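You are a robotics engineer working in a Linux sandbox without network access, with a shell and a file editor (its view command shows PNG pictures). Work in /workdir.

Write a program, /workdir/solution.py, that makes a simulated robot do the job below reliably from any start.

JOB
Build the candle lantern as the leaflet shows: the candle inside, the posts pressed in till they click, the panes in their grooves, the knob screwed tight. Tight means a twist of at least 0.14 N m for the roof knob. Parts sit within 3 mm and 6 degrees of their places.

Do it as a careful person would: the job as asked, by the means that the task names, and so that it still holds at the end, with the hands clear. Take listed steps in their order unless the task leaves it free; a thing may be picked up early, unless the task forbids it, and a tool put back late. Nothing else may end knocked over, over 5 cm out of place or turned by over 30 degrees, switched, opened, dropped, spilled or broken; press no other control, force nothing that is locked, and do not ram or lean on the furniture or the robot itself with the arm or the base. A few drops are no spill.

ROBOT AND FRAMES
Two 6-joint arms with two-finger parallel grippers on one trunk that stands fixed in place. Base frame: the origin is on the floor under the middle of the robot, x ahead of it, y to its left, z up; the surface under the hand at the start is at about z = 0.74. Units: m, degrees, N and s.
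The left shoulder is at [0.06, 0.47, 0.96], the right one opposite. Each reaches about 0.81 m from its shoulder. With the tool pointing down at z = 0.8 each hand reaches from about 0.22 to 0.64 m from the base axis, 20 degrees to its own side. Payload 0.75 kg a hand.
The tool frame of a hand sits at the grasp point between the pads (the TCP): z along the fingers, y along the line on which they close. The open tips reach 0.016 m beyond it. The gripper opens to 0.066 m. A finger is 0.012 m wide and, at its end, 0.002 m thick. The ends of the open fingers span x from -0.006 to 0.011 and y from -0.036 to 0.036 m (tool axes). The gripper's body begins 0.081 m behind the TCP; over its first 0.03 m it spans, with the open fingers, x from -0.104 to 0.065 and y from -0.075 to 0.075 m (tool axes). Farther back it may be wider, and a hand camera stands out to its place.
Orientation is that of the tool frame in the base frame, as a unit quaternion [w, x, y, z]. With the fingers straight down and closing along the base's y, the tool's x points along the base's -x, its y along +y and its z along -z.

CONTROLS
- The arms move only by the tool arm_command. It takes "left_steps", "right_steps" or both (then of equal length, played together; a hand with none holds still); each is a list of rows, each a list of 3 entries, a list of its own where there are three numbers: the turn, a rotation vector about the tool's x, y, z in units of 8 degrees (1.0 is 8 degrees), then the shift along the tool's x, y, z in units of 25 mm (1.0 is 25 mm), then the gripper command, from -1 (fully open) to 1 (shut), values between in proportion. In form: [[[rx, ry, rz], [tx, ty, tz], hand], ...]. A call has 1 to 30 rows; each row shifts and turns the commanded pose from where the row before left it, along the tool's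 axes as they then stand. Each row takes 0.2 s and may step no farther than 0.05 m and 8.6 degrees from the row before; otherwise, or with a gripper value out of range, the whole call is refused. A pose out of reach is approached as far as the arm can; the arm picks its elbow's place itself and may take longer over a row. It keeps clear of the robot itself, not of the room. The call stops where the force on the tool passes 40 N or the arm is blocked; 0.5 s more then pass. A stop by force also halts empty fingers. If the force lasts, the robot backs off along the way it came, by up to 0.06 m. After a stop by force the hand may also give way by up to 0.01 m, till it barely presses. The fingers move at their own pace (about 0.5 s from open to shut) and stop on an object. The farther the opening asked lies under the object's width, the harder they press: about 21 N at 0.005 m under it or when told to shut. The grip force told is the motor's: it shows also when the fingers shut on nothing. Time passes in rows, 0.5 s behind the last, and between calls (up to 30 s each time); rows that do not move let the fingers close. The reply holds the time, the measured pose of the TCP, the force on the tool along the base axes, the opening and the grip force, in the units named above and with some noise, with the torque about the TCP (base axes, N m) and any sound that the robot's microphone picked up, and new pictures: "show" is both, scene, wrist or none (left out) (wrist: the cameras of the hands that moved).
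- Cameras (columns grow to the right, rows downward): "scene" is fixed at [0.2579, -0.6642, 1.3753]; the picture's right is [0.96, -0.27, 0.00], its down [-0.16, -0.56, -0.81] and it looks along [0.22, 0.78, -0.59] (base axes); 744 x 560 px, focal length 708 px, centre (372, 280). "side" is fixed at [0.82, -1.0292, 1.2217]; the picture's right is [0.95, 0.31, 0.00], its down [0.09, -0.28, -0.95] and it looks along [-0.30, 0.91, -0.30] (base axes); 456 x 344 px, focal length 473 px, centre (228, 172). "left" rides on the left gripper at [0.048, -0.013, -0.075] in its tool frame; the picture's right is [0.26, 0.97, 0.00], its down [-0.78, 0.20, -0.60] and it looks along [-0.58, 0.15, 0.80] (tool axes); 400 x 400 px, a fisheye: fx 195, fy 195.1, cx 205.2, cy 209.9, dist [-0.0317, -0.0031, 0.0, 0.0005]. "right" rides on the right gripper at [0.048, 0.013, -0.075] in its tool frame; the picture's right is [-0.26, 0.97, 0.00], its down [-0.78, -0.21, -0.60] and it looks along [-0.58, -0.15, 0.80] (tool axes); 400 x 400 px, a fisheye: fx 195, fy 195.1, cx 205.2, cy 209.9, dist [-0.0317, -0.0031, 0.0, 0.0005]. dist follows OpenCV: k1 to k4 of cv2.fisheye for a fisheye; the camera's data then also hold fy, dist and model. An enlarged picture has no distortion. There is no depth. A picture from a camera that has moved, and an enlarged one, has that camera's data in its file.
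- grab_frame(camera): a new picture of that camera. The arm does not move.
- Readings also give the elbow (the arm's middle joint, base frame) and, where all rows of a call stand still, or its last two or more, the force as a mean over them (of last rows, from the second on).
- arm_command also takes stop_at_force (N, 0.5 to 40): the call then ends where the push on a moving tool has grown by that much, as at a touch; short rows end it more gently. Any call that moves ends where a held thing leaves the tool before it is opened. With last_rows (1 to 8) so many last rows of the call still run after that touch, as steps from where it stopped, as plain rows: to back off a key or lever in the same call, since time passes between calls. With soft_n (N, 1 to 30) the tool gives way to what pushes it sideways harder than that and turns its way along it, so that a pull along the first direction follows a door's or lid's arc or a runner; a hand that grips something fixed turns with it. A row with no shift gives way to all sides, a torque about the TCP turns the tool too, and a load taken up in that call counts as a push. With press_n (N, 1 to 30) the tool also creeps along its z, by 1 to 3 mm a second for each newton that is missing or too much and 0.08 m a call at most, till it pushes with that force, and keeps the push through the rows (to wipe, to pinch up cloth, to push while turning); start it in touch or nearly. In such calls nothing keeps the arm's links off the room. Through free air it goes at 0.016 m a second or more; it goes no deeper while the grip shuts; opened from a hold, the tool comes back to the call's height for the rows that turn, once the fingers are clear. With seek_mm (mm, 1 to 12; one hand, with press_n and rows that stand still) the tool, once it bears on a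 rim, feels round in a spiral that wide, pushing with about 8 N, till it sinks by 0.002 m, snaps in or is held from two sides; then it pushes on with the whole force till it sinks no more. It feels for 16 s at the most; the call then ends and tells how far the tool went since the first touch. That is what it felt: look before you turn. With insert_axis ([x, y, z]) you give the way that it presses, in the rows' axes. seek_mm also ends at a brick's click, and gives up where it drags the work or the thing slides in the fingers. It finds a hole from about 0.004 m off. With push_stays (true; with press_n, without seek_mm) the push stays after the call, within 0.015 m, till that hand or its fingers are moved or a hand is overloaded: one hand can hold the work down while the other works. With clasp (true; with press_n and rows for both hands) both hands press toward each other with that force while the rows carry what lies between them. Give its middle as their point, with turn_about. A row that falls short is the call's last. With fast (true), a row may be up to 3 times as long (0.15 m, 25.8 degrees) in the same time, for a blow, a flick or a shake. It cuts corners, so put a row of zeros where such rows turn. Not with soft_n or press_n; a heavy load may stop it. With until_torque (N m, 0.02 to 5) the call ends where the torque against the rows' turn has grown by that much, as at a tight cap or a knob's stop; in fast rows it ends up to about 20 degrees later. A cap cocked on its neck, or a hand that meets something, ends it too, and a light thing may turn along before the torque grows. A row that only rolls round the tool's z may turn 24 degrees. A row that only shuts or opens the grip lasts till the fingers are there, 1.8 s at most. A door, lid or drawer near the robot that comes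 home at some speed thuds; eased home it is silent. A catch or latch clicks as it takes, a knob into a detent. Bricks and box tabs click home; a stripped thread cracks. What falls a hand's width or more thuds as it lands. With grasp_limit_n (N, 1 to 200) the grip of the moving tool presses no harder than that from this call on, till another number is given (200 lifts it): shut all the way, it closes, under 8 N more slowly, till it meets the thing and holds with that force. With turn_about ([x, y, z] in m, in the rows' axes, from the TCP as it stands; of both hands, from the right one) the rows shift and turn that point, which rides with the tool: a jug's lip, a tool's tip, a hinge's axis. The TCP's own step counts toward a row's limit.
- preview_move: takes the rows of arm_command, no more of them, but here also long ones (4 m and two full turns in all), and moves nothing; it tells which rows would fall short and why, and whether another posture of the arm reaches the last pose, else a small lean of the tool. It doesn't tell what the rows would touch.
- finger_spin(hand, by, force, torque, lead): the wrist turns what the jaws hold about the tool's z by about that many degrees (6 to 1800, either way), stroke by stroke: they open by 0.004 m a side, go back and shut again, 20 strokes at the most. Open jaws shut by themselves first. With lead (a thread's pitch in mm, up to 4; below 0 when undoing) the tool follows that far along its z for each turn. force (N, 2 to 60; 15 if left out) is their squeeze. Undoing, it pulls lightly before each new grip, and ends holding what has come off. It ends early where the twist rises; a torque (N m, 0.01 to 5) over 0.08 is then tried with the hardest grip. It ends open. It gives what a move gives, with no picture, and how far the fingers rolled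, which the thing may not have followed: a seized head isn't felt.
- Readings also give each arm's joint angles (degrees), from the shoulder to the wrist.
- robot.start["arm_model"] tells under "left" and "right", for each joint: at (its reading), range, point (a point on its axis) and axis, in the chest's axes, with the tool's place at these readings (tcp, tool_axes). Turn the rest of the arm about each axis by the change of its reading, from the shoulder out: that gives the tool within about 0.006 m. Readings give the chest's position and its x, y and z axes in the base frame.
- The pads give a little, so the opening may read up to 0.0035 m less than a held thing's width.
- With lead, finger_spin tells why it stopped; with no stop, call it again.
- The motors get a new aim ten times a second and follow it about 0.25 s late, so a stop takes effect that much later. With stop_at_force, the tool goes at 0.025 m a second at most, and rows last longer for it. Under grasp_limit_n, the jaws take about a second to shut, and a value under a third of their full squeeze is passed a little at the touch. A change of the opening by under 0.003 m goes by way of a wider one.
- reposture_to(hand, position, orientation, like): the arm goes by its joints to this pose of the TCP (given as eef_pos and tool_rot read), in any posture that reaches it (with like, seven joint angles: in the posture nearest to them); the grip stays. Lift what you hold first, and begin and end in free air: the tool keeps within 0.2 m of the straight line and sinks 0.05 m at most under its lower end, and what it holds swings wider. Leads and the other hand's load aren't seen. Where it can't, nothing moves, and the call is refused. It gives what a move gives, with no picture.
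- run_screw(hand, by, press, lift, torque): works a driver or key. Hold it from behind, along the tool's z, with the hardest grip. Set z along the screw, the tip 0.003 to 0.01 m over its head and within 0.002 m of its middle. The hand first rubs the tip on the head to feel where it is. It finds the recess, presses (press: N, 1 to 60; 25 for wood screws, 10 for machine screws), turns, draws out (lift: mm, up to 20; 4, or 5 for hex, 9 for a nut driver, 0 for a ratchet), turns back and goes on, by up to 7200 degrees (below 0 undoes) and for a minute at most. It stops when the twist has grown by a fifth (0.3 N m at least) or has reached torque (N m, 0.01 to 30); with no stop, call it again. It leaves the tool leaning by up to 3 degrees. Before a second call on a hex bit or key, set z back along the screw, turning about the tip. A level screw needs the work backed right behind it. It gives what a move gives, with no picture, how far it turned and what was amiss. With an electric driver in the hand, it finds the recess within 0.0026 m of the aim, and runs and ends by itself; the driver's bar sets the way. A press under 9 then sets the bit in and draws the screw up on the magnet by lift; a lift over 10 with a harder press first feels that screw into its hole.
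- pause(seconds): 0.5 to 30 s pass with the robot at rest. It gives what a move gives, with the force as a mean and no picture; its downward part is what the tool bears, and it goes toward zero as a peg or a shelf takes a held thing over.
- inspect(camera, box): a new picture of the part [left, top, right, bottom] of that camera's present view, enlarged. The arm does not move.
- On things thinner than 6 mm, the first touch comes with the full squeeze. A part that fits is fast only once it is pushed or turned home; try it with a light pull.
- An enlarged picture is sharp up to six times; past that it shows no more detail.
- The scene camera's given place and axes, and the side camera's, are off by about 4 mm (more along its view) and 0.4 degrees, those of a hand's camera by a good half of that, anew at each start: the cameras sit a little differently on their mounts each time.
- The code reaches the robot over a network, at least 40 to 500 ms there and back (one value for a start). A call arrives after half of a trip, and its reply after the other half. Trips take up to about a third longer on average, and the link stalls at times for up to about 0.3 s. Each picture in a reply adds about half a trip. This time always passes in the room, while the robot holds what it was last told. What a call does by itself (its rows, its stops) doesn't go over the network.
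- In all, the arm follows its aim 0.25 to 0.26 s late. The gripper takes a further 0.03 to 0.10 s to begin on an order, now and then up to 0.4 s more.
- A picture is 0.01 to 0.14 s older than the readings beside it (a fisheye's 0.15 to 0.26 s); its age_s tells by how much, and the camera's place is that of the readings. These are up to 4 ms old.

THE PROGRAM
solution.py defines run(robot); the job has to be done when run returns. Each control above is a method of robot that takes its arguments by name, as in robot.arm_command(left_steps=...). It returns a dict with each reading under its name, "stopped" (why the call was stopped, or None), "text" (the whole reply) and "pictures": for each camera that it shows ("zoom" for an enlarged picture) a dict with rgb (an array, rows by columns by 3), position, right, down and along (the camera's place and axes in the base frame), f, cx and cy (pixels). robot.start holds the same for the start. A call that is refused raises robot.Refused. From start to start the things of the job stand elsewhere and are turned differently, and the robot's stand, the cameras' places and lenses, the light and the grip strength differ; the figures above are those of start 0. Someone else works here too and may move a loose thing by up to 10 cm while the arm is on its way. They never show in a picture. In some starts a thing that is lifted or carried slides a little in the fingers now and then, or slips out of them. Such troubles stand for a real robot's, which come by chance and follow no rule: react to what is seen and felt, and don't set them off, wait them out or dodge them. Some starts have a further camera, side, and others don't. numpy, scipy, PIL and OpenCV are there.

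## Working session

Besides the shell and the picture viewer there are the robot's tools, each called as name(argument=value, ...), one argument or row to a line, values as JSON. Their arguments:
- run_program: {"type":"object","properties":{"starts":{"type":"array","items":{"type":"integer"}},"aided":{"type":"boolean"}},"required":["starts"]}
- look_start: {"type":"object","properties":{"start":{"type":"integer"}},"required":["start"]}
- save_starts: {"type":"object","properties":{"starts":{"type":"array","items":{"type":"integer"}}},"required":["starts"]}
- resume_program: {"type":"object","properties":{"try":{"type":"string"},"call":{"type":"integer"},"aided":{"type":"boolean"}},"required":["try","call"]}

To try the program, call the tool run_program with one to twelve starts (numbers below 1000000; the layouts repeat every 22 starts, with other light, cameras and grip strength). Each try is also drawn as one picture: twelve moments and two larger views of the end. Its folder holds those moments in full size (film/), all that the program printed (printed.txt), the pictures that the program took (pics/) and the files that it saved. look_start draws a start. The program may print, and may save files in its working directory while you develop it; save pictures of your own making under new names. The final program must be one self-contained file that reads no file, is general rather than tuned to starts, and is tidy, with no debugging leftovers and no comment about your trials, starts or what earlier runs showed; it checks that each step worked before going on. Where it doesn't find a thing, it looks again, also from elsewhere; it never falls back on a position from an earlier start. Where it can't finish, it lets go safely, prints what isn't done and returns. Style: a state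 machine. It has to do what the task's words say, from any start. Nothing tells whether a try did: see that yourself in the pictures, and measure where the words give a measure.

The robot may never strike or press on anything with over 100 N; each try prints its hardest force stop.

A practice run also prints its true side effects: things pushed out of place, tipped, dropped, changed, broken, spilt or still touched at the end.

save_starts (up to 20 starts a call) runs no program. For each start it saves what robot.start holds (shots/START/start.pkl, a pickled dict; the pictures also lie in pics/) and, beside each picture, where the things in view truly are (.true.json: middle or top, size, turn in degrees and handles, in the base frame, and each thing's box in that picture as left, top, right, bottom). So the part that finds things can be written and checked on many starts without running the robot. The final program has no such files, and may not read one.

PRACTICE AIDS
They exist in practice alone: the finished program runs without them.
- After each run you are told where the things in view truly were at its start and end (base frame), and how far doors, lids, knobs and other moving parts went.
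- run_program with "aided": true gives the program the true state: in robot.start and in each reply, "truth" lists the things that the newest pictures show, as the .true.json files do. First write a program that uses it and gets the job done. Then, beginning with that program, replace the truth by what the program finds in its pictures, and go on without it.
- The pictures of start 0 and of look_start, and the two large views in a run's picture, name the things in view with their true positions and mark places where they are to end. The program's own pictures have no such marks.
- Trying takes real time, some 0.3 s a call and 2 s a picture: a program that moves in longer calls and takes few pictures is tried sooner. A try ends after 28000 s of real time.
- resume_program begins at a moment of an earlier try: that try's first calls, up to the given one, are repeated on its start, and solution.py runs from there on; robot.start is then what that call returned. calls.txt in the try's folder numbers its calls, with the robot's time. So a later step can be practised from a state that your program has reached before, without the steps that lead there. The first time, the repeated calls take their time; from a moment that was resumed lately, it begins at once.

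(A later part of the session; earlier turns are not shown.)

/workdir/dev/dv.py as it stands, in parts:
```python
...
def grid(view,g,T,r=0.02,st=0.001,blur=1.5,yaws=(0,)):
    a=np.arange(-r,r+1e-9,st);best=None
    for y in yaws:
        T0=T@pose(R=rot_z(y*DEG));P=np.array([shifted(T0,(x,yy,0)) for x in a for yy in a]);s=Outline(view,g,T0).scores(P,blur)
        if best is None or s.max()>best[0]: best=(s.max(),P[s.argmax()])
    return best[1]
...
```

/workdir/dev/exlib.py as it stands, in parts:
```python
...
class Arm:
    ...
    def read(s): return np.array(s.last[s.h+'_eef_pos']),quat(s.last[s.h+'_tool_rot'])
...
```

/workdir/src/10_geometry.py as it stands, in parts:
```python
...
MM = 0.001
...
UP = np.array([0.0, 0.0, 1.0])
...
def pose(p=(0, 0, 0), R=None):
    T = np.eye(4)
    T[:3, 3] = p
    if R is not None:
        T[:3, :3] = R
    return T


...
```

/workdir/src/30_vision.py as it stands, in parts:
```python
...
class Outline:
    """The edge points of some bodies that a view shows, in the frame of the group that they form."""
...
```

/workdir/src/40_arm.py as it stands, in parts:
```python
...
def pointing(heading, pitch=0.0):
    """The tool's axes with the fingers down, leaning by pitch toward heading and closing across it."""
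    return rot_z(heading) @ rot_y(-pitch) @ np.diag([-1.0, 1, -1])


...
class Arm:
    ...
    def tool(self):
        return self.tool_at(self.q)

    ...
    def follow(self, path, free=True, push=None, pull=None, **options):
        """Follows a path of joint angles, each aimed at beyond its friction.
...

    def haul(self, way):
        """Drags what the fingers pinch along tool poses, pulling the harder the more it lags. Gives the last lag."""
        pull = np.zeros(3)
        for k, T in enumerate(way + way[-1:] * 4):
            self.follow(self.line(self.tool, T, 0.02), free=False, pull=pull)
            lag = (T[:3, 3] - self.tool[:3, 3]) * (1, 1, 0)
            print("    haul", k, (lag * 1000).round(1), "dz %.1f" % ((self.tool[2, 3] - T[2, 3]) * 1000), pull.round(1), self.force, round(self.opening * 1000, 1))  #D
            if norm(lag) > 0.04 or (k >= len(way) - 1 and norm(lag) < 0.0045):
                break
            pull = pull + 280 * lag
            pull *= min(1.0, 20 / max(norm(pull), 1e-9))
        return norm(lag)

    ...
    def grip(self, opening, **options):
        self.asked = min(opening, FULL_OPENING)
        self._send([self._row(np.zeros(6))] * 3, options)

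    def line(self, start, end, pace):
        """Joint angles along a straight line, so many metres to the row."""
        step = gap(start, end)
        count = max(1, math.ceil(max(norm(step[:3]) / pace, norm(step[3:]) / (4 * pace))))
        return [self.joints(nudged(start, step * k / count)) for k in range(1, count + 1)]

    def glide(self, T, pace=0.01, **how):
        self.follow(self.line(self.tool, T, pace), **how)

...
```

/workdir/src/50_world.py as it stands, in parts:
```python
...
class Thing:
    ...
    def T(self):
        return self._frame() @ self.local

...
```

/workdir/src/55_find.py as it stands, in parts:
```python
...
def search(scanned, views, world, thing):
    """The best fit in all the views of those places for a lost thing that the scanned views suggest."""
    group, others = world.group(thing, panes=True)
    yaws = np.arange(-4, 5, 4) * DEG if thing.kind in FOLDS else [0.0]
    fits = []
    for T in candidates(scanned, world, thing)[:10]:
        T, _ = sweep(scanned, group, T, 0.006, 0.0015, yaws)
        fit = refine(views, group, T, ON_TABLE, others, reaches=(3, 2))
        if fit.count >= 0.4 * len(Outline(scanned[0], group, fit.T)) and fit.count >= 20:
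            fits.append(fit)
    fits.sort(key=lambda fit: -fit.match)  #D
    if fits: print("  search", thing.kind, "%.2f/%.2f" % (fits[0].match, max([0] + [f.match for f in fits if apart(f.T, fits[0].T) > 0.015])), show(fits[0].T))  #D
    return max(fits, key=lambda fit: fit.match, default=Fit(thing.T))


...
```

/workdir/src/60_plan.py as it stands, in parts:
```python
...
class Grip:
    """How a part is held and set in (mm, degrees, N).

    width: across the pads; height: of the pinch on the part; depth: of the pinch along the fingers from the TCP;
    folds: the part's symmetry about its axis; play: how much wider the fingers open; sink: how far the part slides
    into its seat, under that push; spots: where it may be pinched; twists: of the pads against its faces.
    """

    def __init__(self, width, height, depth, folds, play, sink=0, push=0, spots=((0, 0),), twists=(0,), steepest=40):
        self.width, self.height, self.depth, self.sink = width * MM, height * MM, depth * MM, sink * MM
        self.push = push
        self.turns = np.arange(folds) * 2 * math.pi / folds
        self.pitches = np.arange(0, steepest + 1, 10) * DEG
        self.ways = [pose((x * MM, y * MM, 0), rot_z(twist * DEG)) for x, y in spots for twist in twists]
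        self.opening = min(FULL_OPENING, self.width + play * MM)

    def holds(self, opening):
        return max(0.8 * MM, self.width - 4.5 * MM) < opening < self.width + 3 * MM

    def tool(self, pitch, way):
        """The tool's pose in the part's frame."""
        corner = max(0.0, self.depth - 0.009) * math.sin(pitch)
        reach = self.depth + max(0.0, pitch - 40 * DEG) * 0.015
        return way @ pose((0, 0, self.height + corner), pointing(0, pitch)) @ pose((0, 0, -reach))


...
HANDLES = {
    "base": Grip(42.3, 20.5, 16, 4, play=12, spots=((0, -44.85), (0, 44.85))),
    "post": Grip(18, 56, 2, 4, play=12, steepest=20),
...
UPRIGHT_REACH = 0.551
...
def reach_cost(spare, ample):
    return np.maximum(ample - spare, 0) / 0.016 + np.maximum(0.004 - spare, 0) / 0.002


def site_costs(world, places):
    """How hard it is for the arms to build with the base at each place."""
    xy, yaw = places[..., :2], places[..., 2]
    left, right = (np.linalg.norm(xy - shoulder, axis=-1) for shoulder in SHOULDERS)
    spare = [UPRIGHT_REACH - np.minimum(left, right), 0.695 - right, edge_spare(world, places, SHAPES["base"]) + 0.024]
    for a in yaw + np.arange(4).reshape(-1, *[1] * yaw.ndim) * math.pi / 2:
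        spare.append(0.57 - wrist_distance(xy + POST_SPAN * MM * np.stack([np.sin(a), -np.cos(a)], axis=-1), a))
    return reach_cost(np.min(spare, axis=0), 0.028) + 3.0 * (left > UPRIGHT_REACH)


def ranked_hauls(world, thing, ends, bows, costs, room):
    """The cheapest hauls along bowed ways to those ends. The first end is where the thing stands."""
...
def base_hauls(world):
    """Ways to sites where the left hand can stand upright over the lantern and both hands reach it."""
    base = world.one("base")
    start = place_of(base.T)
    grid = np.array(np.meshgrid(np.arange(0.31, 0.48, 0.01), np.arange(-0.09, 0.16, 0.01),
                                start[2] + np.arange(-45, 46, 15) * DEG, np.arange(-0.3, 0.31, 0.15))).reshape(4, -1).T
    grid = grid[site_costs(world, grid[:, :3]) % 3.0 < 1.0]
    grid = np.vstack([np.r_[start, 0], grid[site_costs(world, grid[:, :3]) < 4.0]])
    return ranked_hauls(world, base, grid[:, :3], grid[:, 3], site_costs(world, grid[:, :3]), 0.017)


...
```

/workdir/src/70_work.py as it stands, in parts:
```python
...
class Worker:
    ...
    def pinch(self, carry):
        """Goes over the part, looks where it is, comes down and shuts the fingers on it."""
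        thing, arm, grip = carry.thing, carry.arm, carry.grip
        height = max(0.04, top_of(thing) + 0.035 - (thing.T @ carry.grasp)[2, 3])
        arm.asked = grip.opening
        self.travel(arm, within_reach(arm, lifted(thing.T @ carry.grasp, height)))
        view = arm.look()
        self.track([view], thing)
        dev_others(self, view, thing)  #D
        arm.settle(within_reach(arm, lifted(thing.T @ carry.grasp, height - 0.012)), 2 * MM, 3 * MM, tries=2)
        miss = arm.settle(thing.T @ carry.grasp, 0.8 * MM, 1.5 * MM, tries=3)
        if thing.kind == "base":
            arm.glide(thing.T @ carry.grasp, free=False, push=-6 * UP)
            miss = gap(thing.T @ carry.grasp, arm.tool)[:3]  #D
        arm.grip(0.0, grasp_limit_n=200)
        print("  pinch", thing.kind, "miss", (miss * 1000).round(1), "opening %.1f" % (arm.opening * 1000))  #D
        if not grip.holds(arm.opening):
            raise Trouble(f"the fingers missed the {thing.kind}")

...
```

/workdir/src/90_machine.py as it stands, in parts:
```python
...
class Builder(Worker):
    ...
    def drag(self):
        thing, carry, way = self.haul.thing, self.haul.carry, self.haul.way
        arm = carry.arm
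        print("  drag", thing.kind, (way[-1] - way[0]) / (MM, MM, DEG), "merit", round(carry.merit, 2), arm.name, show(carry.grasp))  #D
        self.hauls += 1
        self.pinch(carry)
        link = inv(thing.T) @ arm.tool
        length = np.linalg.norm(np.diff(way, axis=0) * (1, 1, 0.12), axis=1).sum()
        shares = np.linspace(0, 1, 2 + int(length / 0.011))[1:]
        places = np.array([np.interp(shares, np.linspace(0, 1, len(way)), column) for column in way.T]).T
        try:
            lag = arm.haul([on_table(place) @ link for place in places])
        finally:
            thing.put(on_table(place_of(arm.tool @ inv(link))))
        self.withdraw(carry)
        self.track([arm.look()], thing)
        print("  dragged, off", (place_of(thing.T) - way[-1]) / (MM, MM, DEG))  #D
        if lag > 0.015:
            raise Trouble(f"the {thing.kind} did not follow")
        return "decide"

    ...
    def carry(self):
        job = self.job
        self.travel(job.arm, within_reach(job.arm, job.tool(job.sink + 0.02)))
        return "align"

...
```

```bash
cd /workdir && python3 - <<'E'
def sub(p,*pairs):
    s=open(p).read()
    for a,b in zip(pairs[::2],pairs[1::2]):
        assert a in s,(p,a)
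        s=s.replace(a,b)
    open(p,'w').write(s)
open('dev/ed.py','w').write('''def sub(p,*pairs):
    p='/workdir/'+p;s=open(p).read()
    for a,b in zip(pairs[::2],pairs[1::2]):
        assert a in s,(p,a)
        s=s.replace(a,b)
    open(p,'w').write(s)
def cut(p,a,b,new):
    p='/workdir/'+p;s=open(p).read();i=s.index(a);j=s.index(b,i) if b else len(s);open(p,'w').write(s[:i]+new+s[j:])
''')
sub('src/55_find.py','''        if fit.count >= 0.4 * len(Outline(scanned[0], group, fit.T)) and fit.count >= 20:
''','''        if fit.count >= max(20, 0.4 * sum(len(Outline(view, group, fit.T)) for view in views)):
''')
sub('src/40_arm.py','''    def haul(self, way):
        """Drags what the fingers pinch along tool poses, pulling the harder the more it lags. Gives the last lag."""
        pull = np.zeros(3)
''','''    def haul(self, way, press):
        """Drags what the fingers pinch along tool poses, pulling the harder the more it lags. Gives the last lag."""
        pull = np.zeros(3)
''','''            self.follow(self.line(self.tool, T, 0.02), free=False, pull=pull)
''','''            self.follow(self.line(self.tool, T, 0.02), free=False, pull=pull - press * UP)
''','''            pull = pull + 280 * lag
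''','''            press = min(12.0, press + 2000 * max(0.0, self.tool[2, 3] - T[2, 3] - 0.5 * MM))
            pull = pull + 280 * lag
''','pull.round(1), self.force','pull.round(1), round(press, 1), self.force')
sub('src/90_machine.py','for place in places])\n        finally','for place in places], carry.grip.push)\n        finally')
sub('src/60_plan.py','''    into its seat, under that push; spots: where it may be pinched; twists: of the pads against its faces.
''','''    into its seat, under that push; spots: where it may be pinched; twists: of the pads against its faces;
    lead: how far ahead of the spot leaning fingers stand, so that their low corners lie on it.
''','''twists=(0,), steepest=40):
''','''twists=(0,), steepest=40,
                 lead=0):
''','''        self.push = push
''','''        self.push, self.lead = push, lead * MM
''','''        return way @ pose((0, 0, self.height + corner), pointing(0, pitch)) @ pose((0, 0, -reach))
''','''        ahead = self.lead if pitch else 0.0
        return way @ pose((ahead, 0, self.height + corner), pointing(0, pitch)) @ pose((0, 0, -reach))
''','''"base": Grip(42.3, 20.5, 16, 4, play=12, spots=((0, -44.85), (0, 44.85))),''','''"base": Grip(42.3, 20.5, 16, 4, play=12, push=6, spots=((0, -44.85), (0, 44.85)), lead=5),''',
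'''def site_costs(world, places):
    """How hard it is for the arms to build with the base at each place."""''','''def site_costs(world, places, leeway=0.0):
    """How hard it is for the arms to build with the base at each place."""''',
'''    return reach_cost(np.min(spare, axis=0), 0.028) + 3.0 * (left > UPRIGHT_REACH)
''','''    return reach_cost(np.min(spare, axis=0) + leeway, 0.028) + 3.0 * (left > UPRIGHT_REACH + leeway)
''','''    return ranked_hauls(world, base, grid[:, :3], grid[:, 3], site_costs(world, grid[:, :3]), 0.017)
''','''    costs = site_costs(world, grid[:, :3], leeway=0.007 * (np.arange(len(grid)) == 0))
    return ranked_hauls(world, base, grid[:, :3], grid[:, 3], costs, 0.017)
''')
sub('src/70_work.py','''        if thing.kind == "base":
            arm.glide(thing.T @ carry.grasp, free=False, push=-6 * UP)''','''        if thing.kind == "base":
            arm.glide(thing.T @ carry.grasp, free=False, push=-grip.push * UP)''')
E
python3 build.py dev/y2.py
```

```text
(no output)
```

run_program(
  starts=[6,15,16,3,4,5,7,8],
  aided=true,
)

```text
start 6: the program ran to its end; ended at 910 s after 496 calls; force stops 0; side effects: lantern roof is still touched; picture: runs/032_start6/film.png
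truly, at the start (base frame, m): lantern base middle [0.494, 0.034, 0.752], turned -107.0 degrees; candle socket middle [0.35, 0.016, 0.748], turned 13.0 degrees; red pillar candle middle [0.328, -0.055, 0.771], turned 171.0 degrees; amber glass pane middle [0.534, 0.21, 0.796], turned -97.0 degrees; amber glass pane middle [0.577, 0.205, 0.796], turned -97.0 degrees; amber glass pane middle [0.617, 0.2, 0.796], turned -97.0 degrees; amber glass pane middle [0.653, 0.195, 0.796], turned -97.0 degrees; top frame middle [0.447, -0.14, 0.746], turned -81.0 degrees; lantern roof middle [0.595, -0.132, 0.772], turned -94.0 degrees; lantern post middle [0.296, 0.173, 0.809], turned -87.0 degrees; lantern post middle [0.299, 0.113, 0.809], turned -87.0 degrees; lantern post middle [0.356, 0.176, 0.809], turned -87.0 degrees; lantern post middle [0.359, 0.116, 0.809], turned -87.0 degrees; roof knob middle [0.572, -0.236, 0.751], turned -74.0 degrees; post rack middle [0.327, 0.144, 0.75], turned -87.0 degrees; pane rack middle [0.595, 0.202, 0.752], turned -97.0 degrees
truly, at the end (base frame, m): lantern base middle [0.435, 0.087, 0.752], turned -106.0 degrees; candle socket middle [0.436, 0.087, 0.768], turned 37.0 degrees; red pillar candle middle [0.436, 0.086, 0.794], turned -167.0 degrees; amber glass pane middle [0.478, 0.075, 0.814], turned -106.0 degrees; amber glass pane middle [0.423, 0.045, 0.814], turned -16.0 degrees; amber glass pane middle [0.448, 0.129, 0.814], turned -16.0 degrees; amber glass pane middle [0.393, 0.1, 0.814], turned -106.0 degrees; top frame middle [0.436, 0.088, 0.872], turned -106.0 degrees; lantern roof middle [0.279, 0.477, 0.98], turned 45.0 degrees; lantern post middle [0.466, 0.033, 0.814], turned -16.0 degrees; lantern post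 middle [0.381, 0.057, 0.814], turned -16.0 degrees; lantern post middle [0.49, 0.118, 0.814], turned -106.0 degrees; lantern post middle [0.405, 0.142, 0.814], turned -16.0 degrees; roof knob middle [0.572, -0.236, 0.751], turned -74.0 degrees; blue t-shirt middle [0.528, -0.8, 0.742], its own corners (two of the hem, then the upper outer ends) [[0.297, -0.967, 0.742], [0.297, -0.634, 0.742], [0.643, -0.548, 0.743], [0.643, -1.052, 0.743]], the middle of its top edge [0.731, -0.8, 0.742], 100% lying open; post rack middle [0.297, 0.162, 0.75], turned -93.0 degrees
align: the base is not where it was
align: the base is not where it was
align: the base is not where it was
align: the base is not where it was
END troubles 8 filled 11 calls 496 t 910.0 cpu 45

start 15: the program ran to its end; ended at 1033 s after 614 calls; force stops 0; side effects: none; picture: runs/032_start15/film.png
truly, at the start (base frame, m): lantern base middle [0.487, 0.008, 0.752], turned -6.0 degrees; candle socket middle [0.359, -0.126, 0.748], turned 61.0 degrees; red pillar candle middle [0.353, 0.025, 0.771], turned -36.0 degrees; amber glass pane middle [0.545, 0.164, 0.796], turned -96.0 degrees; amber glass pane middle [0.587, 0.159, 0.796], turned -96.0 degrees; amber glass pane middle [0.627, 0.155, 0.796], turned -96.0 degrees; amber glass pane middle [0.664, 0.151, 0.796], turned -96.0 degrees; top frame middle [0.48, -0.166, 0.746], turned -81.0 degrees; lantern roof middle [0.657, -0.184, 0.772], turned -160.0 degrees; lantern post middle [0.412, 0.232, 0.809], turned -80.0 degrees; lantern post middle [0.423, 0.173, 0.809], turned -80.0 degrees; lantern post middle [0.471, 0.242, 0.809], turned -80.0 degrees; lantern post middle [0.482, 0.183, 0.809], turned -80.0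 degrees; roof knob middle [0.342, 0.121, 0.751], turned 146.0 degrees; post rack middle [0.447, 0.208, 0.75], turned -80.0 degrees; pane rack middle [0.606, 0.157, 0.752], turned -96.0 degrees
truly, at the end (base frame, m): lantern base middle [0.377, 0.059, 0.752], turned -7.0 degrees; candle socket middle [0.377, 0.059, 0.768], turned 122.0 degrees; red pillar candle middle [0.377, 0.059, 0.794], turned -43.0 degrees; amber glass pane middle [0.372, 0.016, 0.814], turned -7.0 degrees; amber glass pane middle [0.42, 0.054, 0.814], turned -97.0 degrees; amber glass pane middle [0.333, 0.064, 0.814], turned -97.0 degrees; amber glass pane middle [0.381, 0.102, 0.814], turned -7.0 degrees; top frame middle [0.377, 0.059, 0.872], turned -7.0 degrees; lantern roof middle [0.377, 0.059, 0.903], turned -99.0 degrees; lantern post middle [0.415, 0.01, 0.814], turned 173.0 degrees; lantern post middle [0.328, 0.021, 0.814], turned -96.0 degrees; lantern post middle [0.425, 0.098, 0.814], turned -96.0 degrees; lantern post middle [0.338, 0.108, 0.814], turned 174.0 degrees; roof knob middle [0.377, 0.059, 0.938], turned 171.0 degrees; post rack middle [0.417, 0.204, 0.75], turned -87.0 degrees; blue t-shirt middle [0.578, -0.8, 0.742], its own corners (two of the hem, then the upper outer ends) [[0.347, -0.967, 0.742], [0.347, -0.634, 0.742], [0.693, -0.548, 0.743], [0.693, -1.052, 0.743]], the middle of its top edge [0.781, -0.8, 0.742], 100% lying open
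END troubles 0 filled 13 calls 614 t 1032.3 cpu 43

start 16: the program ran to its end; ended at 1046 s after 651 calls; force stops 0; side effects: lantern roof is still touched; picture: runs/032_start16/film.png
truly, at the start (base frame, m): lantern base middle [0.559, 0.032, 0.752], turned -40.0 degrees; candle socket middle [0.355, -0.005, 0.748], turned -70.0 degrees; red pillar candle middle [0.335, -0.24, 0.771], turned -7.0 degrees; amber glass pane middle [0.47, 0.221, 0.796], turned -87.0 degrees; amber glass pane middle [0.512, 0.223, 0.796], turned -87.0 degrees; amber glass pane middle [0.552, 0.225, 0.796], turned -87.0 degrees; amber glass pane middle [0.59, 0.227, 0.796], turned -87.0 degrees; top frame middle [0.458, -0.154, 0.746], turned 103.0 degrees; lantern roof middle [0.597, -0.14, 0.772], turned -90.0 degrees; lantern post middle [0.343, 0.167, 0.809], turned -125.0 degrees; lantern post middle [0.308, 0.117, 0.809], turned -125.0 degrees; lantern post middle [0.392, 0.132, 0.809], turned -125.0 degrees; lantern post middle [0.357, 0.083, 0.809], turned -125.0 degrees; roof knob middle [0.68, 0.317, 0.751], turned 0.0 degrees; post rack middle [0.35, 0.125, 0.75], turned -125.0 degrees; pane rack middle [0.531, 0.224, 0.752], turned -87.0 degrees
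truly, at the end (base frame, m): lantern base middle [0.332, 0.003, 0.752], turned -81.0 degrees; candle socket middle [0.332, 0.003, 0.768], turned -154.0 degrees; red pillar candle middle [0.332, 0.004, 0.794], turned 20.0 degrees; amber glass pane middle [0.338, -0.04, 0.814], turned 9.0 degrees; amber glass pane middle [0.376, 0.01, 0.814], turned -81.0 degrees; amber glass pane middle [0.289, -0.003, 0.814], turned -82.0 degrees; amber glass pane middle [0.326, 0.046, 0.814], turned 8.0 degrees; top frame middle [0.332, 0.004, 0.872], turned -172.0 degrees; lantern roof middle [0.251, -0.696, 0.98], turned 178.0 degrees; lantern post middle [0.382, -0.034, 0.814], turned -172.0 degrees; lantern post middle [0.295, -0.047, 0.814], turned -172.0 degrees; lantern post middle [0.369, 0.053, 0.814], turned -171.0 degrees; lantern post middle [0.282, 0.04, 0.814], turned -172.0 degrees; roof knob middle [0.68, 0.317, 0.751], turned 0.0 degrees; blue t-shirt middle [0.528, -0.8, 0.742], its own corners (two of the hem, then the upper outer ends) [[0.297, -0.967, 0.742], [0.297, -0.634, 0.742], [0.643, -0.548, 0.743], [0.643, -1.052, 0.743]], the middle of its top edge [0.731, -0.8, 0.742], 100% lying open; post rack middle [0.35, 0.158, 0.75], turned -118.0 degrees
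insert: the roof does not go in
insert: the roof does not go in
insert: the roof does not go in
insert: the roof does not go in
END troubles 8 filled 11 calls 651 t 1045.6 cpu 49

start 3: the program ran to its end; ended at 955 s after 521 calls; force stops 0; side effects: none; picture: runs/032_start3/film.png
truly, at the start (base frame, m): lantern base middle [0.49, 0.087, 0.752], turned -96.0 degrees; candle socket middle [0.306, 0.026, 0.748], turned -148.0 degrees; red pillar candle middle [0.324, -0.076, 0.771], turned 53.0 degrees; amber glass pane middle [0.48, 0.233, 0.796], turned -82.0 degrees; amber glass pane middle [0.522, 0.238, 0.796], turned -82.0 degrees; amber glass pane middle [0.562, 0.243, 0.796], turned -82.0 degrees; amber glass pane middle [0.599, 0.248, 0.796], turned -82.0 degrees; top frame middle [0.445, -0.108, 0.746], turned -105.0 degrees; lantern roof middle [0.593, -0.096, 0.772], turned -86.0 degrees; lantern post middle [0.31, 0.228, 0.809], turned -99.0 degrees; lantern post middle [0.301, 0.169, 0.809], turned -99.0 degrees; lantern post middle [0.37, 0.219, 0.809], turned -99.0 degrees; lantern post middle [0.36, 0.16, 0.809], turned -99.0 degrees; roof knob middle [0.598, 0.023, 0.751], turned -2.0 degrees; post rack middle [0.335, 0.194, 0.75], turned -99.0 degrees; pane rack middle [0.541, 0.241, 0.752], turned -82.0 degrees
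truly, at the end (base frame, m): lantern base middle [0.337, 0.057, 0.752], turned -95.0 degrees; candle socket middle [0.337, 0.057, 0.768], turned -148.0 degrees; red pillar candle middle [0.337, 0.057, 0.794], turned 57.0 degrees; amber glass pane middle [0.333, 0.013, 0.814], turned -5.0 degrees; amber glass pane middle [0.38, 0.054, 0.814], turned -95.0 degrees; amber glass pane middle [0.293, 0.062, 0.814], turned -95.0 degrees; amber glass pane middle [0.34, 0.101, 0.814], turned -5.0 degrees; top frame middle [0.336, 0.058, 0.872], turned -95.0 degrees; lantern roof middle [0.336, 0.058, 0.903], turned -96.0 degrees; lantern post middle [0.376, 0.009, 0.814], turned 175.0 degrees; lantern post middle [0.289, 0.017, 0.814], turned 175.0 degrees; lantern post middle [0.385, 0.097, 0.814], turned -95.0 degrees; lantern post middle [0.297, 0.105, 0.814], turned 174.0 degrees; roof knob middle [0.336, 0.058, 0.938], turned 24.0 degrees; blue t-shirt middle [0.528, -0.75, 0.742], its own corners (two of the hem, then the upper outer ends) [[0.297, -0.917, 0.742], [0.297, -0.584, 0.742], [0.643, -0.498, 0.743], [0.643, -1.002, 0.743]], the middle of its top edge [0.731, -0.75, 0.742], 100% lying open; post rack middle [0.331, 0.198, 0.75], turned -99.0 degrees
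END troubles 0 filled 13 calls 521 t 954.5 cpu 46

start 4: the program ran to its end; ended at 989 s after 541 calls; force stops 0; side effects: lantern knob is still touched; picture: runs/032_start4/film.png
truly, at the start (base frame, m): lantern base middle [0.364, 0.06, 0.752], turned -180.0 degrees; candle socket middle [0.506, -0.01, 0.748], turned -16.0 degrees; red pillar candle middle [0.335, -0.086, 0.771], turned 21.0 degrees; amber glass pane middle [0.477, 0.213, 0.796], turned -94.0 degrees; amber glass pane middle [0.52, 0.21, 0.796], turned -94.0 degrees; amber glass pane middle [0.559, 0.207, 0.796], turned -94.0 degrees; amber glass pane middle [0.596, 0.205, 0.796], turned -94.0 degrees; top frame middle [0.443, -0.13, 0.746], turned 4.0 degrees; lantern roof middle [0.591, -0.169, 0.772], turned -87.0 degrees; lantern post middle [0.345, 0.225, 0.809], turned -90.0 degrees; lantern post middle [0.345, 0.165, 0.809], turned -90.0 degrees; lantern post middle [0.405, 0.225, 0.809], turned -90.0 degrees; lantern post middle [0.405, 0.165, 0.809], turned -90.0 degrees; roof knob middle [0.619, 0.105, 0.751], turned -24.0 degrees; post rack middle [0.375, 0.195, 0.75], turned -90.0 degrees; pane rack middle [0.538, 0.209, 0.752], turned -94.0 degrees
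truly, at the end (base frame, m): lantern base middle [0.364, 0.06, 0.752], turned -180.0 degrees; candle socket middle [0.363, 0.06, 0.768], turned 49.0 degrees; red pillar candle middle [0.363, 0.061, 0.794], turned 76.0 degrees; amber glass pane middle [0.365, 0.016, 0.814], turned 0.0 degrees; amber glass pane middle [0.408, 0.06, 0.814], turned -89.0 degrees; amber glass pane middle [0.32, 0.059, 0.814], turned -90.0 degrees; amber glass pane middle [0.364, 0.104, 0.814], turned 0.0 degrees; top frame middle [0.365, 0.06, 0.872], turned 90.0 degrees; lantern roof middle [0.287, 0.479, 0.952], turned -27.0 degrees; lantern post middle [0.408, 0.016, 0.814], turned -180.0 degrees; lantern post middle [0.32, 0.016, 0.814], turned -89.0 degrees; lantern post middle [0.408, 0.104, 0.814], turned -179.0 degrees; lantern post middle [0.32, 0.104, 0.814], turned -180.0 degrees; roof knob middle [0.287, 0.48, 0.987], turned 169.0 degrees; blue t-shirt middle [0.528, -0.8, 0.742], its own corners (two of the hem, then the upper outer ends) [[0.297, -0.967, 0.742], [0.297, -0.634, 0.742], [0.643, -0.548, 0.743], [0.643, -1.052, 0.743]], the middle of its top edge [0.731, -0.8, 0.742], 100% lying open; post rack middle [0.374, 0.197, 0.75], turned -91.0 degrees
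align: the base is not where it was
align: the base is not where it was
align: the base is not where it was
align: the base is not where it was
END troubles 8 filled 12 calls 541 t 988.6 cpu 42

start 5: the program ran to its end; ended at 846 s after 503 calls; force stops 0; side effects: none; picture: runs/032_start5/film.png
truly, at the start (base frame, m): lantern base middle [0.505, 0.04, 0.752], turned -151.0 degrees; candle socket middle [0.314, 0.104, 0.748], turned 56.0 degrees; red pillar candle middle [0.34, -0.104, 0.771], turned 91.0 degrees; amber glass pane middle [0.502, 0.232, 0.796], turned -104.0 degrees; amber glass pane middle [0.543, 0.221, 0.796], turned -104.0 degrees; amber glass pane middle [0.582, 0.211, 0.796], turned -104.0 degrees; amber glass pane middle [0.618, 0.202, 0.796], turned -104.0 degrees; top frame middle [0.445, -0.162, 0.746], turned -100.0 degrees; lantern roof middle [0.599, -0.193, 0.772], turned -86.0 degrees; lantern post middle [0.301, 0.251, 0.809], turned -98.0 degrees; lantern post middle [0.293, 0.192, 0.809], turned -98.0 degrees; lantern post middle [0.361, 0.243, 0.809], turned -98.0 degrees; lantern post middle [0.353, 0.184, 0.809], turned -98.0 degrees; roof knob middle [0.355, -0.025, 0.751], turned 180.0 degrees; post rack middle [0.327, 0.218, 0.75], turned -98.0 degrees; pane rack middle [0.561, 0.217, 0.752], turned -104.0 degrees
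truly, at the end (base frame, m): lantern base middle [0.442, 0.087, 0.752], turned 170.0 degrees; candle socket middle [0.442, 0.088, 0.768], turned -8.0 degrees; red pillar candle middle [0.441, 0.088, 0.794], turned 159.0 degrees; amber glass pane middle [0.485, 0.08, 0.814], turned -99.0 degrees; amber glass pane middle [0.434, 0.044, 0.814], turned -10.0 degrees; amber glass pane middle [0.449, 0.131, 0.814], turned -10.0 degrees; amber glass pane middle [0.398, 0.094, 0.814], turned -100.0 degrees; top frame middle [0.441, 0.087, 0.872], turned -10.0 degrees; lantern roof middle [0.441, 0.087, 0.903], turned -102.0 degrees; lantern post middle [0.478, 0.036, 0.814], turned -10.0 degrees; lantern post middle [0.493, 0.123, 0.814], turned -99.0 degrees; lantern post middle [0.391, 0.051, 0.814], turned -100.0 degrees; lantern post middle [0.406, 0.138, 0.814], turned -100.0 degrees; roof knob middle [0.441, 0.087, 0.938], turned 29.0 degrees; post rack middle [0.327, 0.218, 0.75], turned -98.0 degrees; blue t-shirt middle [0.529, -0.8, 0.742], its own corners (two of the hem, then the upper outer ends) [[0.297, -0.966, 0.742], [0.297, -0.633, 0.742], [0.643, -0.547, 0.743], [0.644, -1.052, 0.743]], the middle of its top edge [0.731, -0.8, 0.742], 100% lying open
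END troubles 0 filled 13 calls 503 t 846.3 cpu 44

start 7: the program ran to its end; ended at 1054 s after 633 calls; force stops 0; side effects: lantern pane is still touched; picture: runs/032_start7/film.png
truly, at the start (base frame, m): lantern base middle [0.405, -0.007, 0.752], turned 4.0 degrees; candle socket middle [0.285, -0.063, 0.748], turned 171.0 degrees; red pillar candle middle [0.309, -0.195, 0.771], turned 155.0 degrees; amber glass pane middle [0.536, 0.175, 0.796], turned -92.0 degrees; amber glass pane middle [0.579, 0.174, 0.796], turned -92.0 degrees; amber glass pane middle [0.619, 0.173, 0.796], turned -92.0 degrees; amber glass pane middle [0.656, 0.172, 0.796], turned -92.0 degrees; top frame middle [0.447, -0.195, 0.746], turned -175.0 degrees; lantern roof middle [0.606, -0.075, 0.772], turned 71.0 degrees; lantern post middle [0.353, 0.205, 0.809], turned -125.0 degrees; lantern post middle [0.319, 0.156, 0.809], turned -125.0 degrees; lantern post middle [0.402, 0.171, 0.809], turned -125.0 degrees; lantern post middle [0.368, 0.121, 0.809], turned -125.0 degrees; roof knob middle [0.61, 0.077, 0.751], turned -123.0 degrees; post rack middle [0.36, 0.163, 0.75], turned -125.0 degrees; pane rack middle [0.597, 0.174, 0.752], turned -92.0 degrees
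truly, at the end (base frame, m): lantern base middle [0.327, -0.023, 0.752], turned -2.0 degrees; candle socket middle [0.327, -0.022, 0.768], turned 163.0 degrees; red pillar candle middle [0.326, -0.023, 0.794], turned 170.0 degrees; amber glass pane middle [0.326, -0.067, 0.814], turned -1.0 degrees; amber glass pane middle [0.37, -0.024, 0.814], turned -92.0 degrees; amber glass pane middle [0.238, 0.476, 0.998], turned -1.0 degrees; amber glass pane middle [0.657, 0.172, 0.796], turned -92.0 degrees; top frame middle [0.447, -0.195, 0.746], turned -175.0 degrees; lantern roof middle [0.606, -0.075, 0.772], turned 71.0 degrees; lantern post middle [0.369, -0.068, 0.814], turned -92.0 degrees; lantern post middle [0.281, -0.066, 0.813], turned 178.0 degrees; lantern post middle [0.372, 0.02, 0.814], turned 178.0 degrees; lantern post middle [0.284, 0.022, 0.814], turned 179.0 degrees; roof knob middle [0.61, 0.077, 0.751], turned -123.0 degrees; blue t-shirt middle [0.528, -0.8, 0.742], its own corners (two of the hem, then the upper outer ends) [[0.297, -0.967, 0.742], [0.297, -0.634, 0.742], [0.643, -0.548, 0.743], [0.643, -1.052, 0.743]], the middle of its top edge [0.731, -0.8, 0.742], 100% lying open; post rack middle [0.357, 0.166, 0.75], turned -124.0 degrees
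insert: the pane does not go in
insert: the pane does not go in
insert: the pane does not go in
insert: the pane does not go in
END troubles 8 filled 8 calls 633 t 1053.8 cpu 85

start 8: the program ran to its end; ended at 1015 s after 586 calls; force stops 0; side effects: none; picture: runs/032_start8/film.png
truly, at the start (base frame, m): lantern base middle [0.406, 0.058, 0.752], turned 178.0 degrees; candle socket middle [0.326, -0.138, 0.748], turned -61.0 degrees; red pillar candle middle [0.586, -0.006, 0.771], turned -123.0 degrees; amber glass pane middle [0.495, 0.258, 0.796], turned -106.0 degrees; amber glass pane middle [0.536, 0.246, 0.796], turned -106.0 degrees; amber glass pane middle [0.575, 0.235, 0.796], turned -106.0 degrees; amber glass pane middle [0.61, 0.225, 0.796], turned -106.0 degrees; top frame middle [0.459, -0.186, 0.746], turned -114.0 degrees; lantern roof middle [0.61, -0.152, 0.772], turned -89.0 degrees; lantern post middle [0.32, 0.235, 0.809], turned -75.0 degrees; lantern post middle [0.335, 0.177, 0.809], turned -75.0 degrees; lantern post middle [0.378, 0.25, 0.809], turned -75.0 degrees; lantern post middle [0.393, 0.192, 0.809], turned -75.0 degrees; roof knob middle [0.459, -0.071, 0.751], turned -95.0 degrees; post rack middle [0.357, 0.213, 0.75], turned -75.0 degrees; pane rack middle [0.554, 0.241, 0.752], turned -106.0 degrees
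truly, at the end (base frame, m): lantern base middle [0.406, 0.058, 0.752], turned 178.0 degrees; candle socket middle [0.406, 0.059, 0.768], turned -118.0 degrees; red pillar candle middle [0.406, 0.059, 0.794], turned -155.0 degrees; amber glass pane middle [0.405, 0.014, 0.814], turned -2.0 degrees; amber glass pane middle [0.451, 0.056, 0.814], turned -92.0 degrees; amber glass pane middle [0.362, 0.06, 0.814], turned -92.0 degrees; amber glass pane middle [0.408, 0.103, 0.814], turned -2.0 degrees; top frame middle [0.406, 0.059, 0.872], turned 178.0 degrees; lantern roof middle [0.405, 0.059, 0.903], turned -93.0 degrees; lantern post middle [0.449, 0.013, 0.814], turned -92.0 degrees; lantern post middle [0.452, 0.101, 0.814], turned -2.0 degrees; lantern post middle [0.361, 0.016, 0.814], turned -92.0 degrees; lantern post middle [0.364, 0.104, 0.814], turned -92.0 degrees; roof knob middle [0.405, 0.059, 0.938], turned -49.0 degrees; post rack middle [0.356, 0.214, 0.75], turned -75.0 degrees; blue t-shirt middle [0.529, -0.8, 0.742], its own corners (two of the hem, then the upper outer ends) [[0.297, -0.966, 0.742], [0.297, -0.633, 0.742], [0.643, -0.547, 0.743], [0.644, -1.052, 0.743]], the middle of its top edge [0.731, -0.8, 0.742], 100% lying open
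insert: the roof does not go in
insert: the roof does not go in
fetch: the left arm stopped in row 9 (left hand): the held thing left the tool
END troubles 3 filled 13 calls 586 t 1015.1 cpu 44
```

```bash
cd /workdir; for s in 6 15 16 3 4 5 7 8; do echo "== $s: $(grep -E '^[a-z]+: ' runs/032_start$s/log.txt | cut -c1-70 | uniq -c | tr -s ' ' | tr '\n' '|')"; done; echo; sed -n '/plan roof/,$p' runs/032_start6/log.txt | head -22 | cut -c1-170; echo; sed -n '/plan roof/,$p' runs/032_start16/log.txt | head -40 | cut -c1-170
```

```text
== 6:  1 align: the base is not where it was| 1 release: the base is not where it was| 6 align: the base is not where it was|
== 15: 
== 16:  1 drag: the base did not follow| 7 insert: the roof does not go in|
== 3: 
== 4:  1 screw: the left arm stopped in row 7 (left hand): the held thing left | 7 align: the base is not where it was|
== 5: 
== 7:  1 release: the socket is not where it was| 1 decide: no way found to go on with the pane| 6 insert: the pane does not go in|
== 8:  2 insert: the roof does not go in| 1 fetch: the left arm stopped in row 9 (left hand): the held thing left |

  plan roof seat 0.59 right [588.7 -132.2 792.1] yaw -3.8 lean [36.7 -2.5] -> [433.4 82.9 923.1] yaw 74.0 lean [10.1 35.4]
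  track roof 0.87 0.68 266 [ 0.2   0.08 -0.19] [-0.02  0.01 -0.36]
  others knob 0.89/0.60/113/0
  pinch roof miss [-0.  -1.1 -1. ] opening 33.0
  hold 0.88 0.65 224 [-0.36  0.73  0.52] [-0.27 -0.03 -0.55] 33.0
-- carry #432 t=787.6
-- align #434 t=796.3
  track base 0.85 0.53 158 [-0.43  0.27 -0.05] [-0.   -0.01 -0.21]
  hold 0.9 0.69 224 [-0.28  0.21  0.12] [-0.21  0.02 -0.55] 33.0
  track base 0.86 0.53 169 [ 0.13 -0.23 -0.04] [-0.01 -0.02 -0.02]
  hold 0.91 0.69 224 [-0.09  0.06  0.07] [-0.26  0.04 -0.53] 33.0
  aligned 0.34 [-0.22  0.4  -1.68] off [-0.32  0.32 14.68] [ 0.06  0.19 -0.1 ]
-- insert #437 t=798.5
  lower 0.0 push None: [-0.25 -1.58  4.62] [-0.51 -0.04  0.19] [-7.6 -8.2 -3.4] 33.0
  lower 0.0 push 7: [-0.77 -1.75 -0.14] [-0.36  0.08 -0.05] [-2.6 -5.   9.2] 33.0
-- release #439 t=803.9
  track base 1.0 0.86 8 [-3.74 -4.43  0.  ] [ 0.   -0.    2.17]
release: the base is not where it was
== state 443 recover t=809.2 cpu=43
  review base 0.56 4669 [ 1.07 -0.16 -0.03] [0.19 0.28 0.44]
  review post rack 0.69 207 [-0.67  1.93 -0.05] [-0.    0.01  0.29]
  review pane rack 0.59 995 [ 0.14  1.13 -0.18] [ 0.02 -0.03 -0.43]

  plan roof seat 0.72 right [593.1 -144.0 793.5] yaw 44.5 lean [14.  13.7] -> [328.7 0.7 924.5] yaw 53.0 lean [11.8 15.6]
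  track roof 0.89 0.69 309 [-0.93  0.03 -0.04] [-0.03  0.   -0.03]
  others 
  pinch roof miss [-0.   0.1 -0.5] opening 32.6
  hold 0.88 0.74 221 [ 0.45  0.58 -0.39] [0.16 0.1  0.11] 32.6
-- carry #472 t=798.4
-- align #473 t=804.3
  track base 0.78 0.64 114 [-0.96  0.52  0.01] [-0.    0.02  0.06]
  hold 0.89 0.72 221 [-0.16  0.62 -0.61] [0.21 0.26 0.16] 32.6
  track base 0.79 0.63 101 [-1.34  2.75  0.  ] [0.   0.   2.33]
  hold 0.87 0.71 221 [-0.02  0.71 -0.41] [0.24 0.19 0.16] 32.6
  aligned 3.01 [-0.33 -0.35 -0.45] off [ 0.39  0.29 13.45] [-0.07 -0.07 -0.11]
  track base 0.84 0.62 68 [-0.6   0.95 -0.  ] [-0.    0.    1.33]
  hold 0.87 0.69 221 [-0.15  0.55 -0.52] [0.2  0.14 0.17] 32.6
  aligned 1.22 [ 0.49 -0.01 -0.37] off [-0.48  0.11 13.37] [-0.05 -0.08 -0.13]
  track base 0.76 0.68 34 [ 0.08  0.   -0.01] [-0.   -0.   -0.18]
  hold 0.86 0.69 221 [-0.15  0.42 -0.13] [0.21 0.11 0.06] 32.6
  aligned 0.16 [ 0.33 -0.04 -0.  ] off [-0.32  0.11 13.  ] [-0.05 -0.13  0.15]
-- insert #482 t=812.4
  lower 0.0 push None: [1.98 1.38 6.94] [ 0.72 -0.64 -0.31] [-1.7 -4.   2.4] 32.6
  lower 0.0 push 7: [2.25 0.52 5.29] [ 0.78 -0.2  -0.71] [ 0.4 -1.3 14.5] 33.0
-- align #485 t=819.2
  track base 0.74 0.66 35 [-0.31 -0.22 -0.02] [-0.   -0.    0.15]
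  hold 0.72 0.66 219 [-0.93  0.93 -0.36] [-1.18 -0.01 -0.07] 32.8
   slid? 0.72 0.67 [-0.55  0.78 -0.73] [-1.29 -0.56 -0.02]
  track base 0.72 0.59 82 [ 0.14  0.9  -0.01] [-0.   -0.01  0.78]
  hold 0.76 0.67 218 [-0.94  0.82 -0.37] [-1.13  0.   -0.1 ] 32.8
   slid? 0.79 0.67 [-0.5   0.67 -0.74] [-1.25 -0.62 -0.06]
  aligned 1.02 [0.12 0.44 0.56] off [-0.21 -0.4  12.44] [-0.08  0.04 -0.28]
-- insert #492 t=826.9
  lower 0.0 push None: [2.18 2.55 7.02] [ 0.72 -0.53  0.07] [1.5 0.9 3.7] 32.4
  lower 0.0 push 7: [2.32 2.31 6.2 ] [ 0.8  -0.45 -0.71] [-0.2 -0.6 13.3] 32.8
-- align #495 t=833.7
  track base 0.77 0.67 35 [-0.15 -0.65 -0.02] [-0.   -0.   -0.48]
  hold 0.74 0.67 219 [-0.8   0.64 -0.75] [-1.24  0.32  0.06] 32.8
   slid? 0.74 0.66 [-1.15  0.75 -0.53] [-1.18  0.86  0.04]
  track base 0.61 0.64 143 [-1.91  2.02 -0.02] [-0.   -0.04  1.89]
  hold 0.77 0.66 219 [-0.56  0.92 -0.87] [-1.22  0.29 -0.01] 32.8
   slid? 0.77 0.66 [-0.61  0.95 -0.96] [-1.23  0.39 -0.  ]
  aligned 2.56 [-0.69  0.14  0.13] off [ 0.64 -0.3  12.87] [-0.06 -0.16 -0.12]
```

```bash
cd /workdir && sed -n '/plan roof seat/,$p' runs/032_start4/log.txt | grep -vE "^--|others" | head -90 | cut -c1-150
```

```text
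  plan roof seat 0.81 right [586.6 -170.5 793.5] yaw 48.1 lean [13.1 14.6] -> [359.6 58.7 924.5] yaw 45.2 lean [13.8 13.9]
  track roof 0.93 0.7 308 [-1.41 -0.45 -0.15] [-0.04  0.01  0.05]
  pinch roof miss [-0.7 -0.4 -0.6] opening 32.5
  hold 0.92 0.77 231 [-1.06  1.48  0.28] [ 0.09 -0.04  0.27] 32.5
  track base 0.84 0.61 223 [0.15 0.27 0.01] [ 0.    0.03 -0.26]
  hold 0.9 0.73 231 [-1.46  1.47  0.47] [0.08 0.04 0.19] 32.5
  track base 0.94 0.62 134 [-0.01  1.32  0.  ] [-0.    0.    0.27]
  hold 0.92 0.75 231 [-1.83  1.47  0.53] [-0.01 -0.03  0.3 ] 32.5
  aligned 0.95 [-0.13  0.46 -1.6 ] off [ 0.13 -0.46 14.6 ] [-0.01 -0.08 -0.25]
  lower 0.0 push None: [1.06 1.4  4.83] [ 0.49 -0.4  -0.09] [1.7 3.  2.8] 32.5
  lower 0.0 push 7: [0.9  0.59 0.2 ] [-0.02 -0.1  -0.05] [ -4.5 -10.3  10.1] 32.5
  track base 0.79 0.59 102 [ 0.05 -1.42  0.  ] [ 0.    0.   -0.56]
  seated 0.92 310 [ 0.8   1.54 -0.01] [-0.06 -0.12  0.59] match 0.68
== state 396 decide t=704.5 cpu=38
  plan knob table 0.42 left [613.7 109.5 761.4] yaw -56.4 lean [ 15.9 -23.9] -> [589.3 336.8 761.4] yaw -56.4 lean [ 15.9 -23.9]
  track knob 0.87 0.57 111 [-0.06  2.2  -0.06] [-0. -0.  0.]
  pinch knob miss [-0.4 -0.3 -0.4] opening 25.8
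  hold 0.95 0.57 86 [-1.02  0.37 -0.08] [-0.04  0.    0.02] 25.8
  hold 0.88 0.52 88 [ 1.89 -0.07  1.19] [-0.01 -0.02  0.  ] 25.9
  lower 0.0 push 4: [ 0.82 -1.39  1.11] [-0.2  -0.25 -0.11] [-5.5  1.2  8.6] 25.9
  track knob 0.9 0.61 115 [ 1.62 -1.91 -0.03] [ 0.    0.   -0.01]
== state 417 decide t=745.7 cpu=38
  plan knob seat 0.85 left [592.5 331.2 762.5] yaw 0.0 lean [0. 0.] -> [361.7 60.8 948.5] yaw 180.0 lean [0. 0.]
  track knob 0.94 0.73 97 [ 1.46 -0.35 -0.01] [-0. -0. -0.]
  pinch knob miss [-1.1 -0.2  0. ] opening 26.1
  hold 0.86 0.6 89 [ 0.69 -0.25  0.13] [-0.01 -0.13 -0.  ] 26.1
  track base 0.96 0.69 211 [0.76 0.6  0.07] [-0.04  0.01  0.67]
  hold 0.83 0.57 88 [ 1.62 -0.75  0.01] [-0.01 -0.17 -0.  ] 26.1
  track base 0.96 0.69 165 [-0.17  0.27  0.07] [-0.02  0.01  0.03]
  hold 0.85 0.6 89 [ 1.6  -0.62 -0.15] [-0.01 -0.14 -0.  ] 26.1
  aligned 0.28 [-0.47  0.14 -0.23] off [-0.18 -0.46 15.23] [ 0.01  0.1  -0.04]
  lower 6.0 push 4: [-0.64 -0.31  5.52] [-0.15  0.1  -0.09] [ 2.7 -4.5  9.5] 26.1
  stroke False q5 159 0.01 [ 1.2 -2.2  6.4] 25.7
  track base 0.91 0.64 195 [-0.92  0.18  0.21] [-0.02  0.02 -0.16]
  knob 0.94 0.66 108 [-0.16 -0.12  5.87] [ 0.12 -0.15 -0.  ]
  centred [-0.4 -0.3 -1.1]
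  stroke False q5 159 -0.01 [ 1.5 -2.8 -0.6] 26.8
  track base 0.95 0.68 191 [ 0.44 -1.11  0.14] [-0.02  0.01 -1.6 ]
  knob 0.96 0.65 106 [-0.07 -0.08  4.61] [ 0.12 -0.11  0.  ]
  centred [-0.1 -0.5 -0.9]
  stroke False q5 159 -0.01 [-0.1  0.8  0. ] 25.9
  track base 0.96 0.68 193 [-0.32 -0.22  0.17] [-0.01  0.01 -0.07]
  knob 0.93 0.66 107 [-0.08 -0.09  3.73] [ 0.12 -0.11 -0.  ]
  centred [ 0.4 -0.1  0.5]
  stroke False q5 159 0.06 [ 3.6 -5.7  5.1] 26.7
  track base 0.94 0.68 190 [ 0.29 -0.44  0.14] [-0.01  0.01  0.98]
  knob 0.95 0.67 106 [-0.2  -0.15  2.99] [ 0.13 -0.17 -0.  ]
  centred [ 0.3 -0.5 -0.6]
  stroke False q5 159 -0.01 [ 2.2 -3.2  0.1] 26.0
  track base 0.94 0.68 194 [0.01 0.34 0.15] [-0.    0.02  0.04]
  knob 0.95 0.65 106 [-0.17 -0.15  1.72] [ 0.1  -0.18 -0.  ]
  centred [ 0.5 -0.2  1.7]
  stroke False q5 159 0.03 [ 1.2 -0.7 -0.3] 26.4
  track base 0.94 0.68 194 [ 0.16 -0.16  0.12] [-0.01  0.01 -0.8 ]
  knob 0.94 0.68 106 [-0.15 -0.07  1.26] [ 0.1  -0.14 -0.  ]
  centred [-0.3  0.6 -0.9]
  stroke False q5 160 0.09 [ 3.4 -3.8  0.2] 23.7
  track base 0.94 0.67 197 [-1.54  1.05  0.2 ] [-0.01  0.02  1.26]
  knob 0.9 0.67 108 [-0.12 -0.12  0.56] [ 0.1  -0.13 -0.  ]
  centred [-0.4  0.2 -0.7]
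   #488 arm_command: stopped in row 7 (left hand): the held thing left the tool; the commanded pose is now the measured one
screw: the left arm stopped in row 7 (left hand): the held thing left the tool; the commanded pose is now the measured one
== state 488 recover t=892.5 cpu=40
  !!TRUTH roof d=13 dz=-1 tilt=6 at [0.369, 0.052, 0.91]; candle d=4 dz=2 tilt=2 at [0.364, 0.059, 0.797]; knob d=17 dz=4 tilt=6 at [0.373, 0.05, 0.94
  review base 0.56 4030 [ 0.64 -0.69  0.21] [0.25 0.11 0.77]
  review post rack 0.67 257 [-0.03  0.74 -0.04] [ 0.01  0.01 -0.  ]
  review pane rack 0.61 1355 [ 0.39 -0.11  0.21] [-0.01  0.   -0.06]
== state 508 decide t=934.5 cpu=40
  plan knob seat 1.0 left [361.1 60.7 949.1] yaw 180.0 lean [0. 0.] -> [361.1 60.7 948.5] yaw -90.0 lean [0. 0.]
  track base 0.95 0.71 341 [-0.02 -0.7  -0.2 ] [-0.01 -0.01 -0.3 ]
  pinch knob miss [-0.   0.4  0.3] opening 25.8
  hold 0.91 0.65 84 [-0.78  0.26  0.32] [ 0.   -0.04  0.  ] 25.7
  track base 0.27 0.22 209 [ 4.68 -6.01 -0.01] [  0.01   0.01 -13.22]
align: the base is not where it was
== state 521 recover t=964.6 cpu=41
  !!TRUTH roof d=4 dz=28 tilt=0 at [0.365, 0.06, 0.931]
  track base 0.3 0.23 211 [ 4.82 -6.91  0.01] [  0.    -0.   -14.62]
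align: the base is not where it was
== state 524 recover t=967.6 cpu=41
  !!TRUTH roof d=5 dz=28 tilt=0 at [0.366, 0.059, 0.931]
  track base 0.28 0.21 195 [ 2.65 -4.1  -0.04] [ 0.01 -0.   -8.74]
align: the base is not where it was
== state 527 recover t=970.5 cpu=41
  !!TRUTH roof d=5 dz=26 tilt=0 at [0.366, 0.059, 0.929]
  track base 0.27 0.2 197 [ 3.12 -4.53 -0.02] [ 0.   -0.01 -8.96]
align: the base is not where it was
== state 530 recover t=973.5 cpu=41
  !!TRUTH roof d=5 dz=29 tilt=0 at [0.366, 0.059, 0.932]
  track base 0.24 0.26 215 [ 5.4  -6.95  0.02] [ -0.    -0.01 -16.08]
align: the base is not where it was
```

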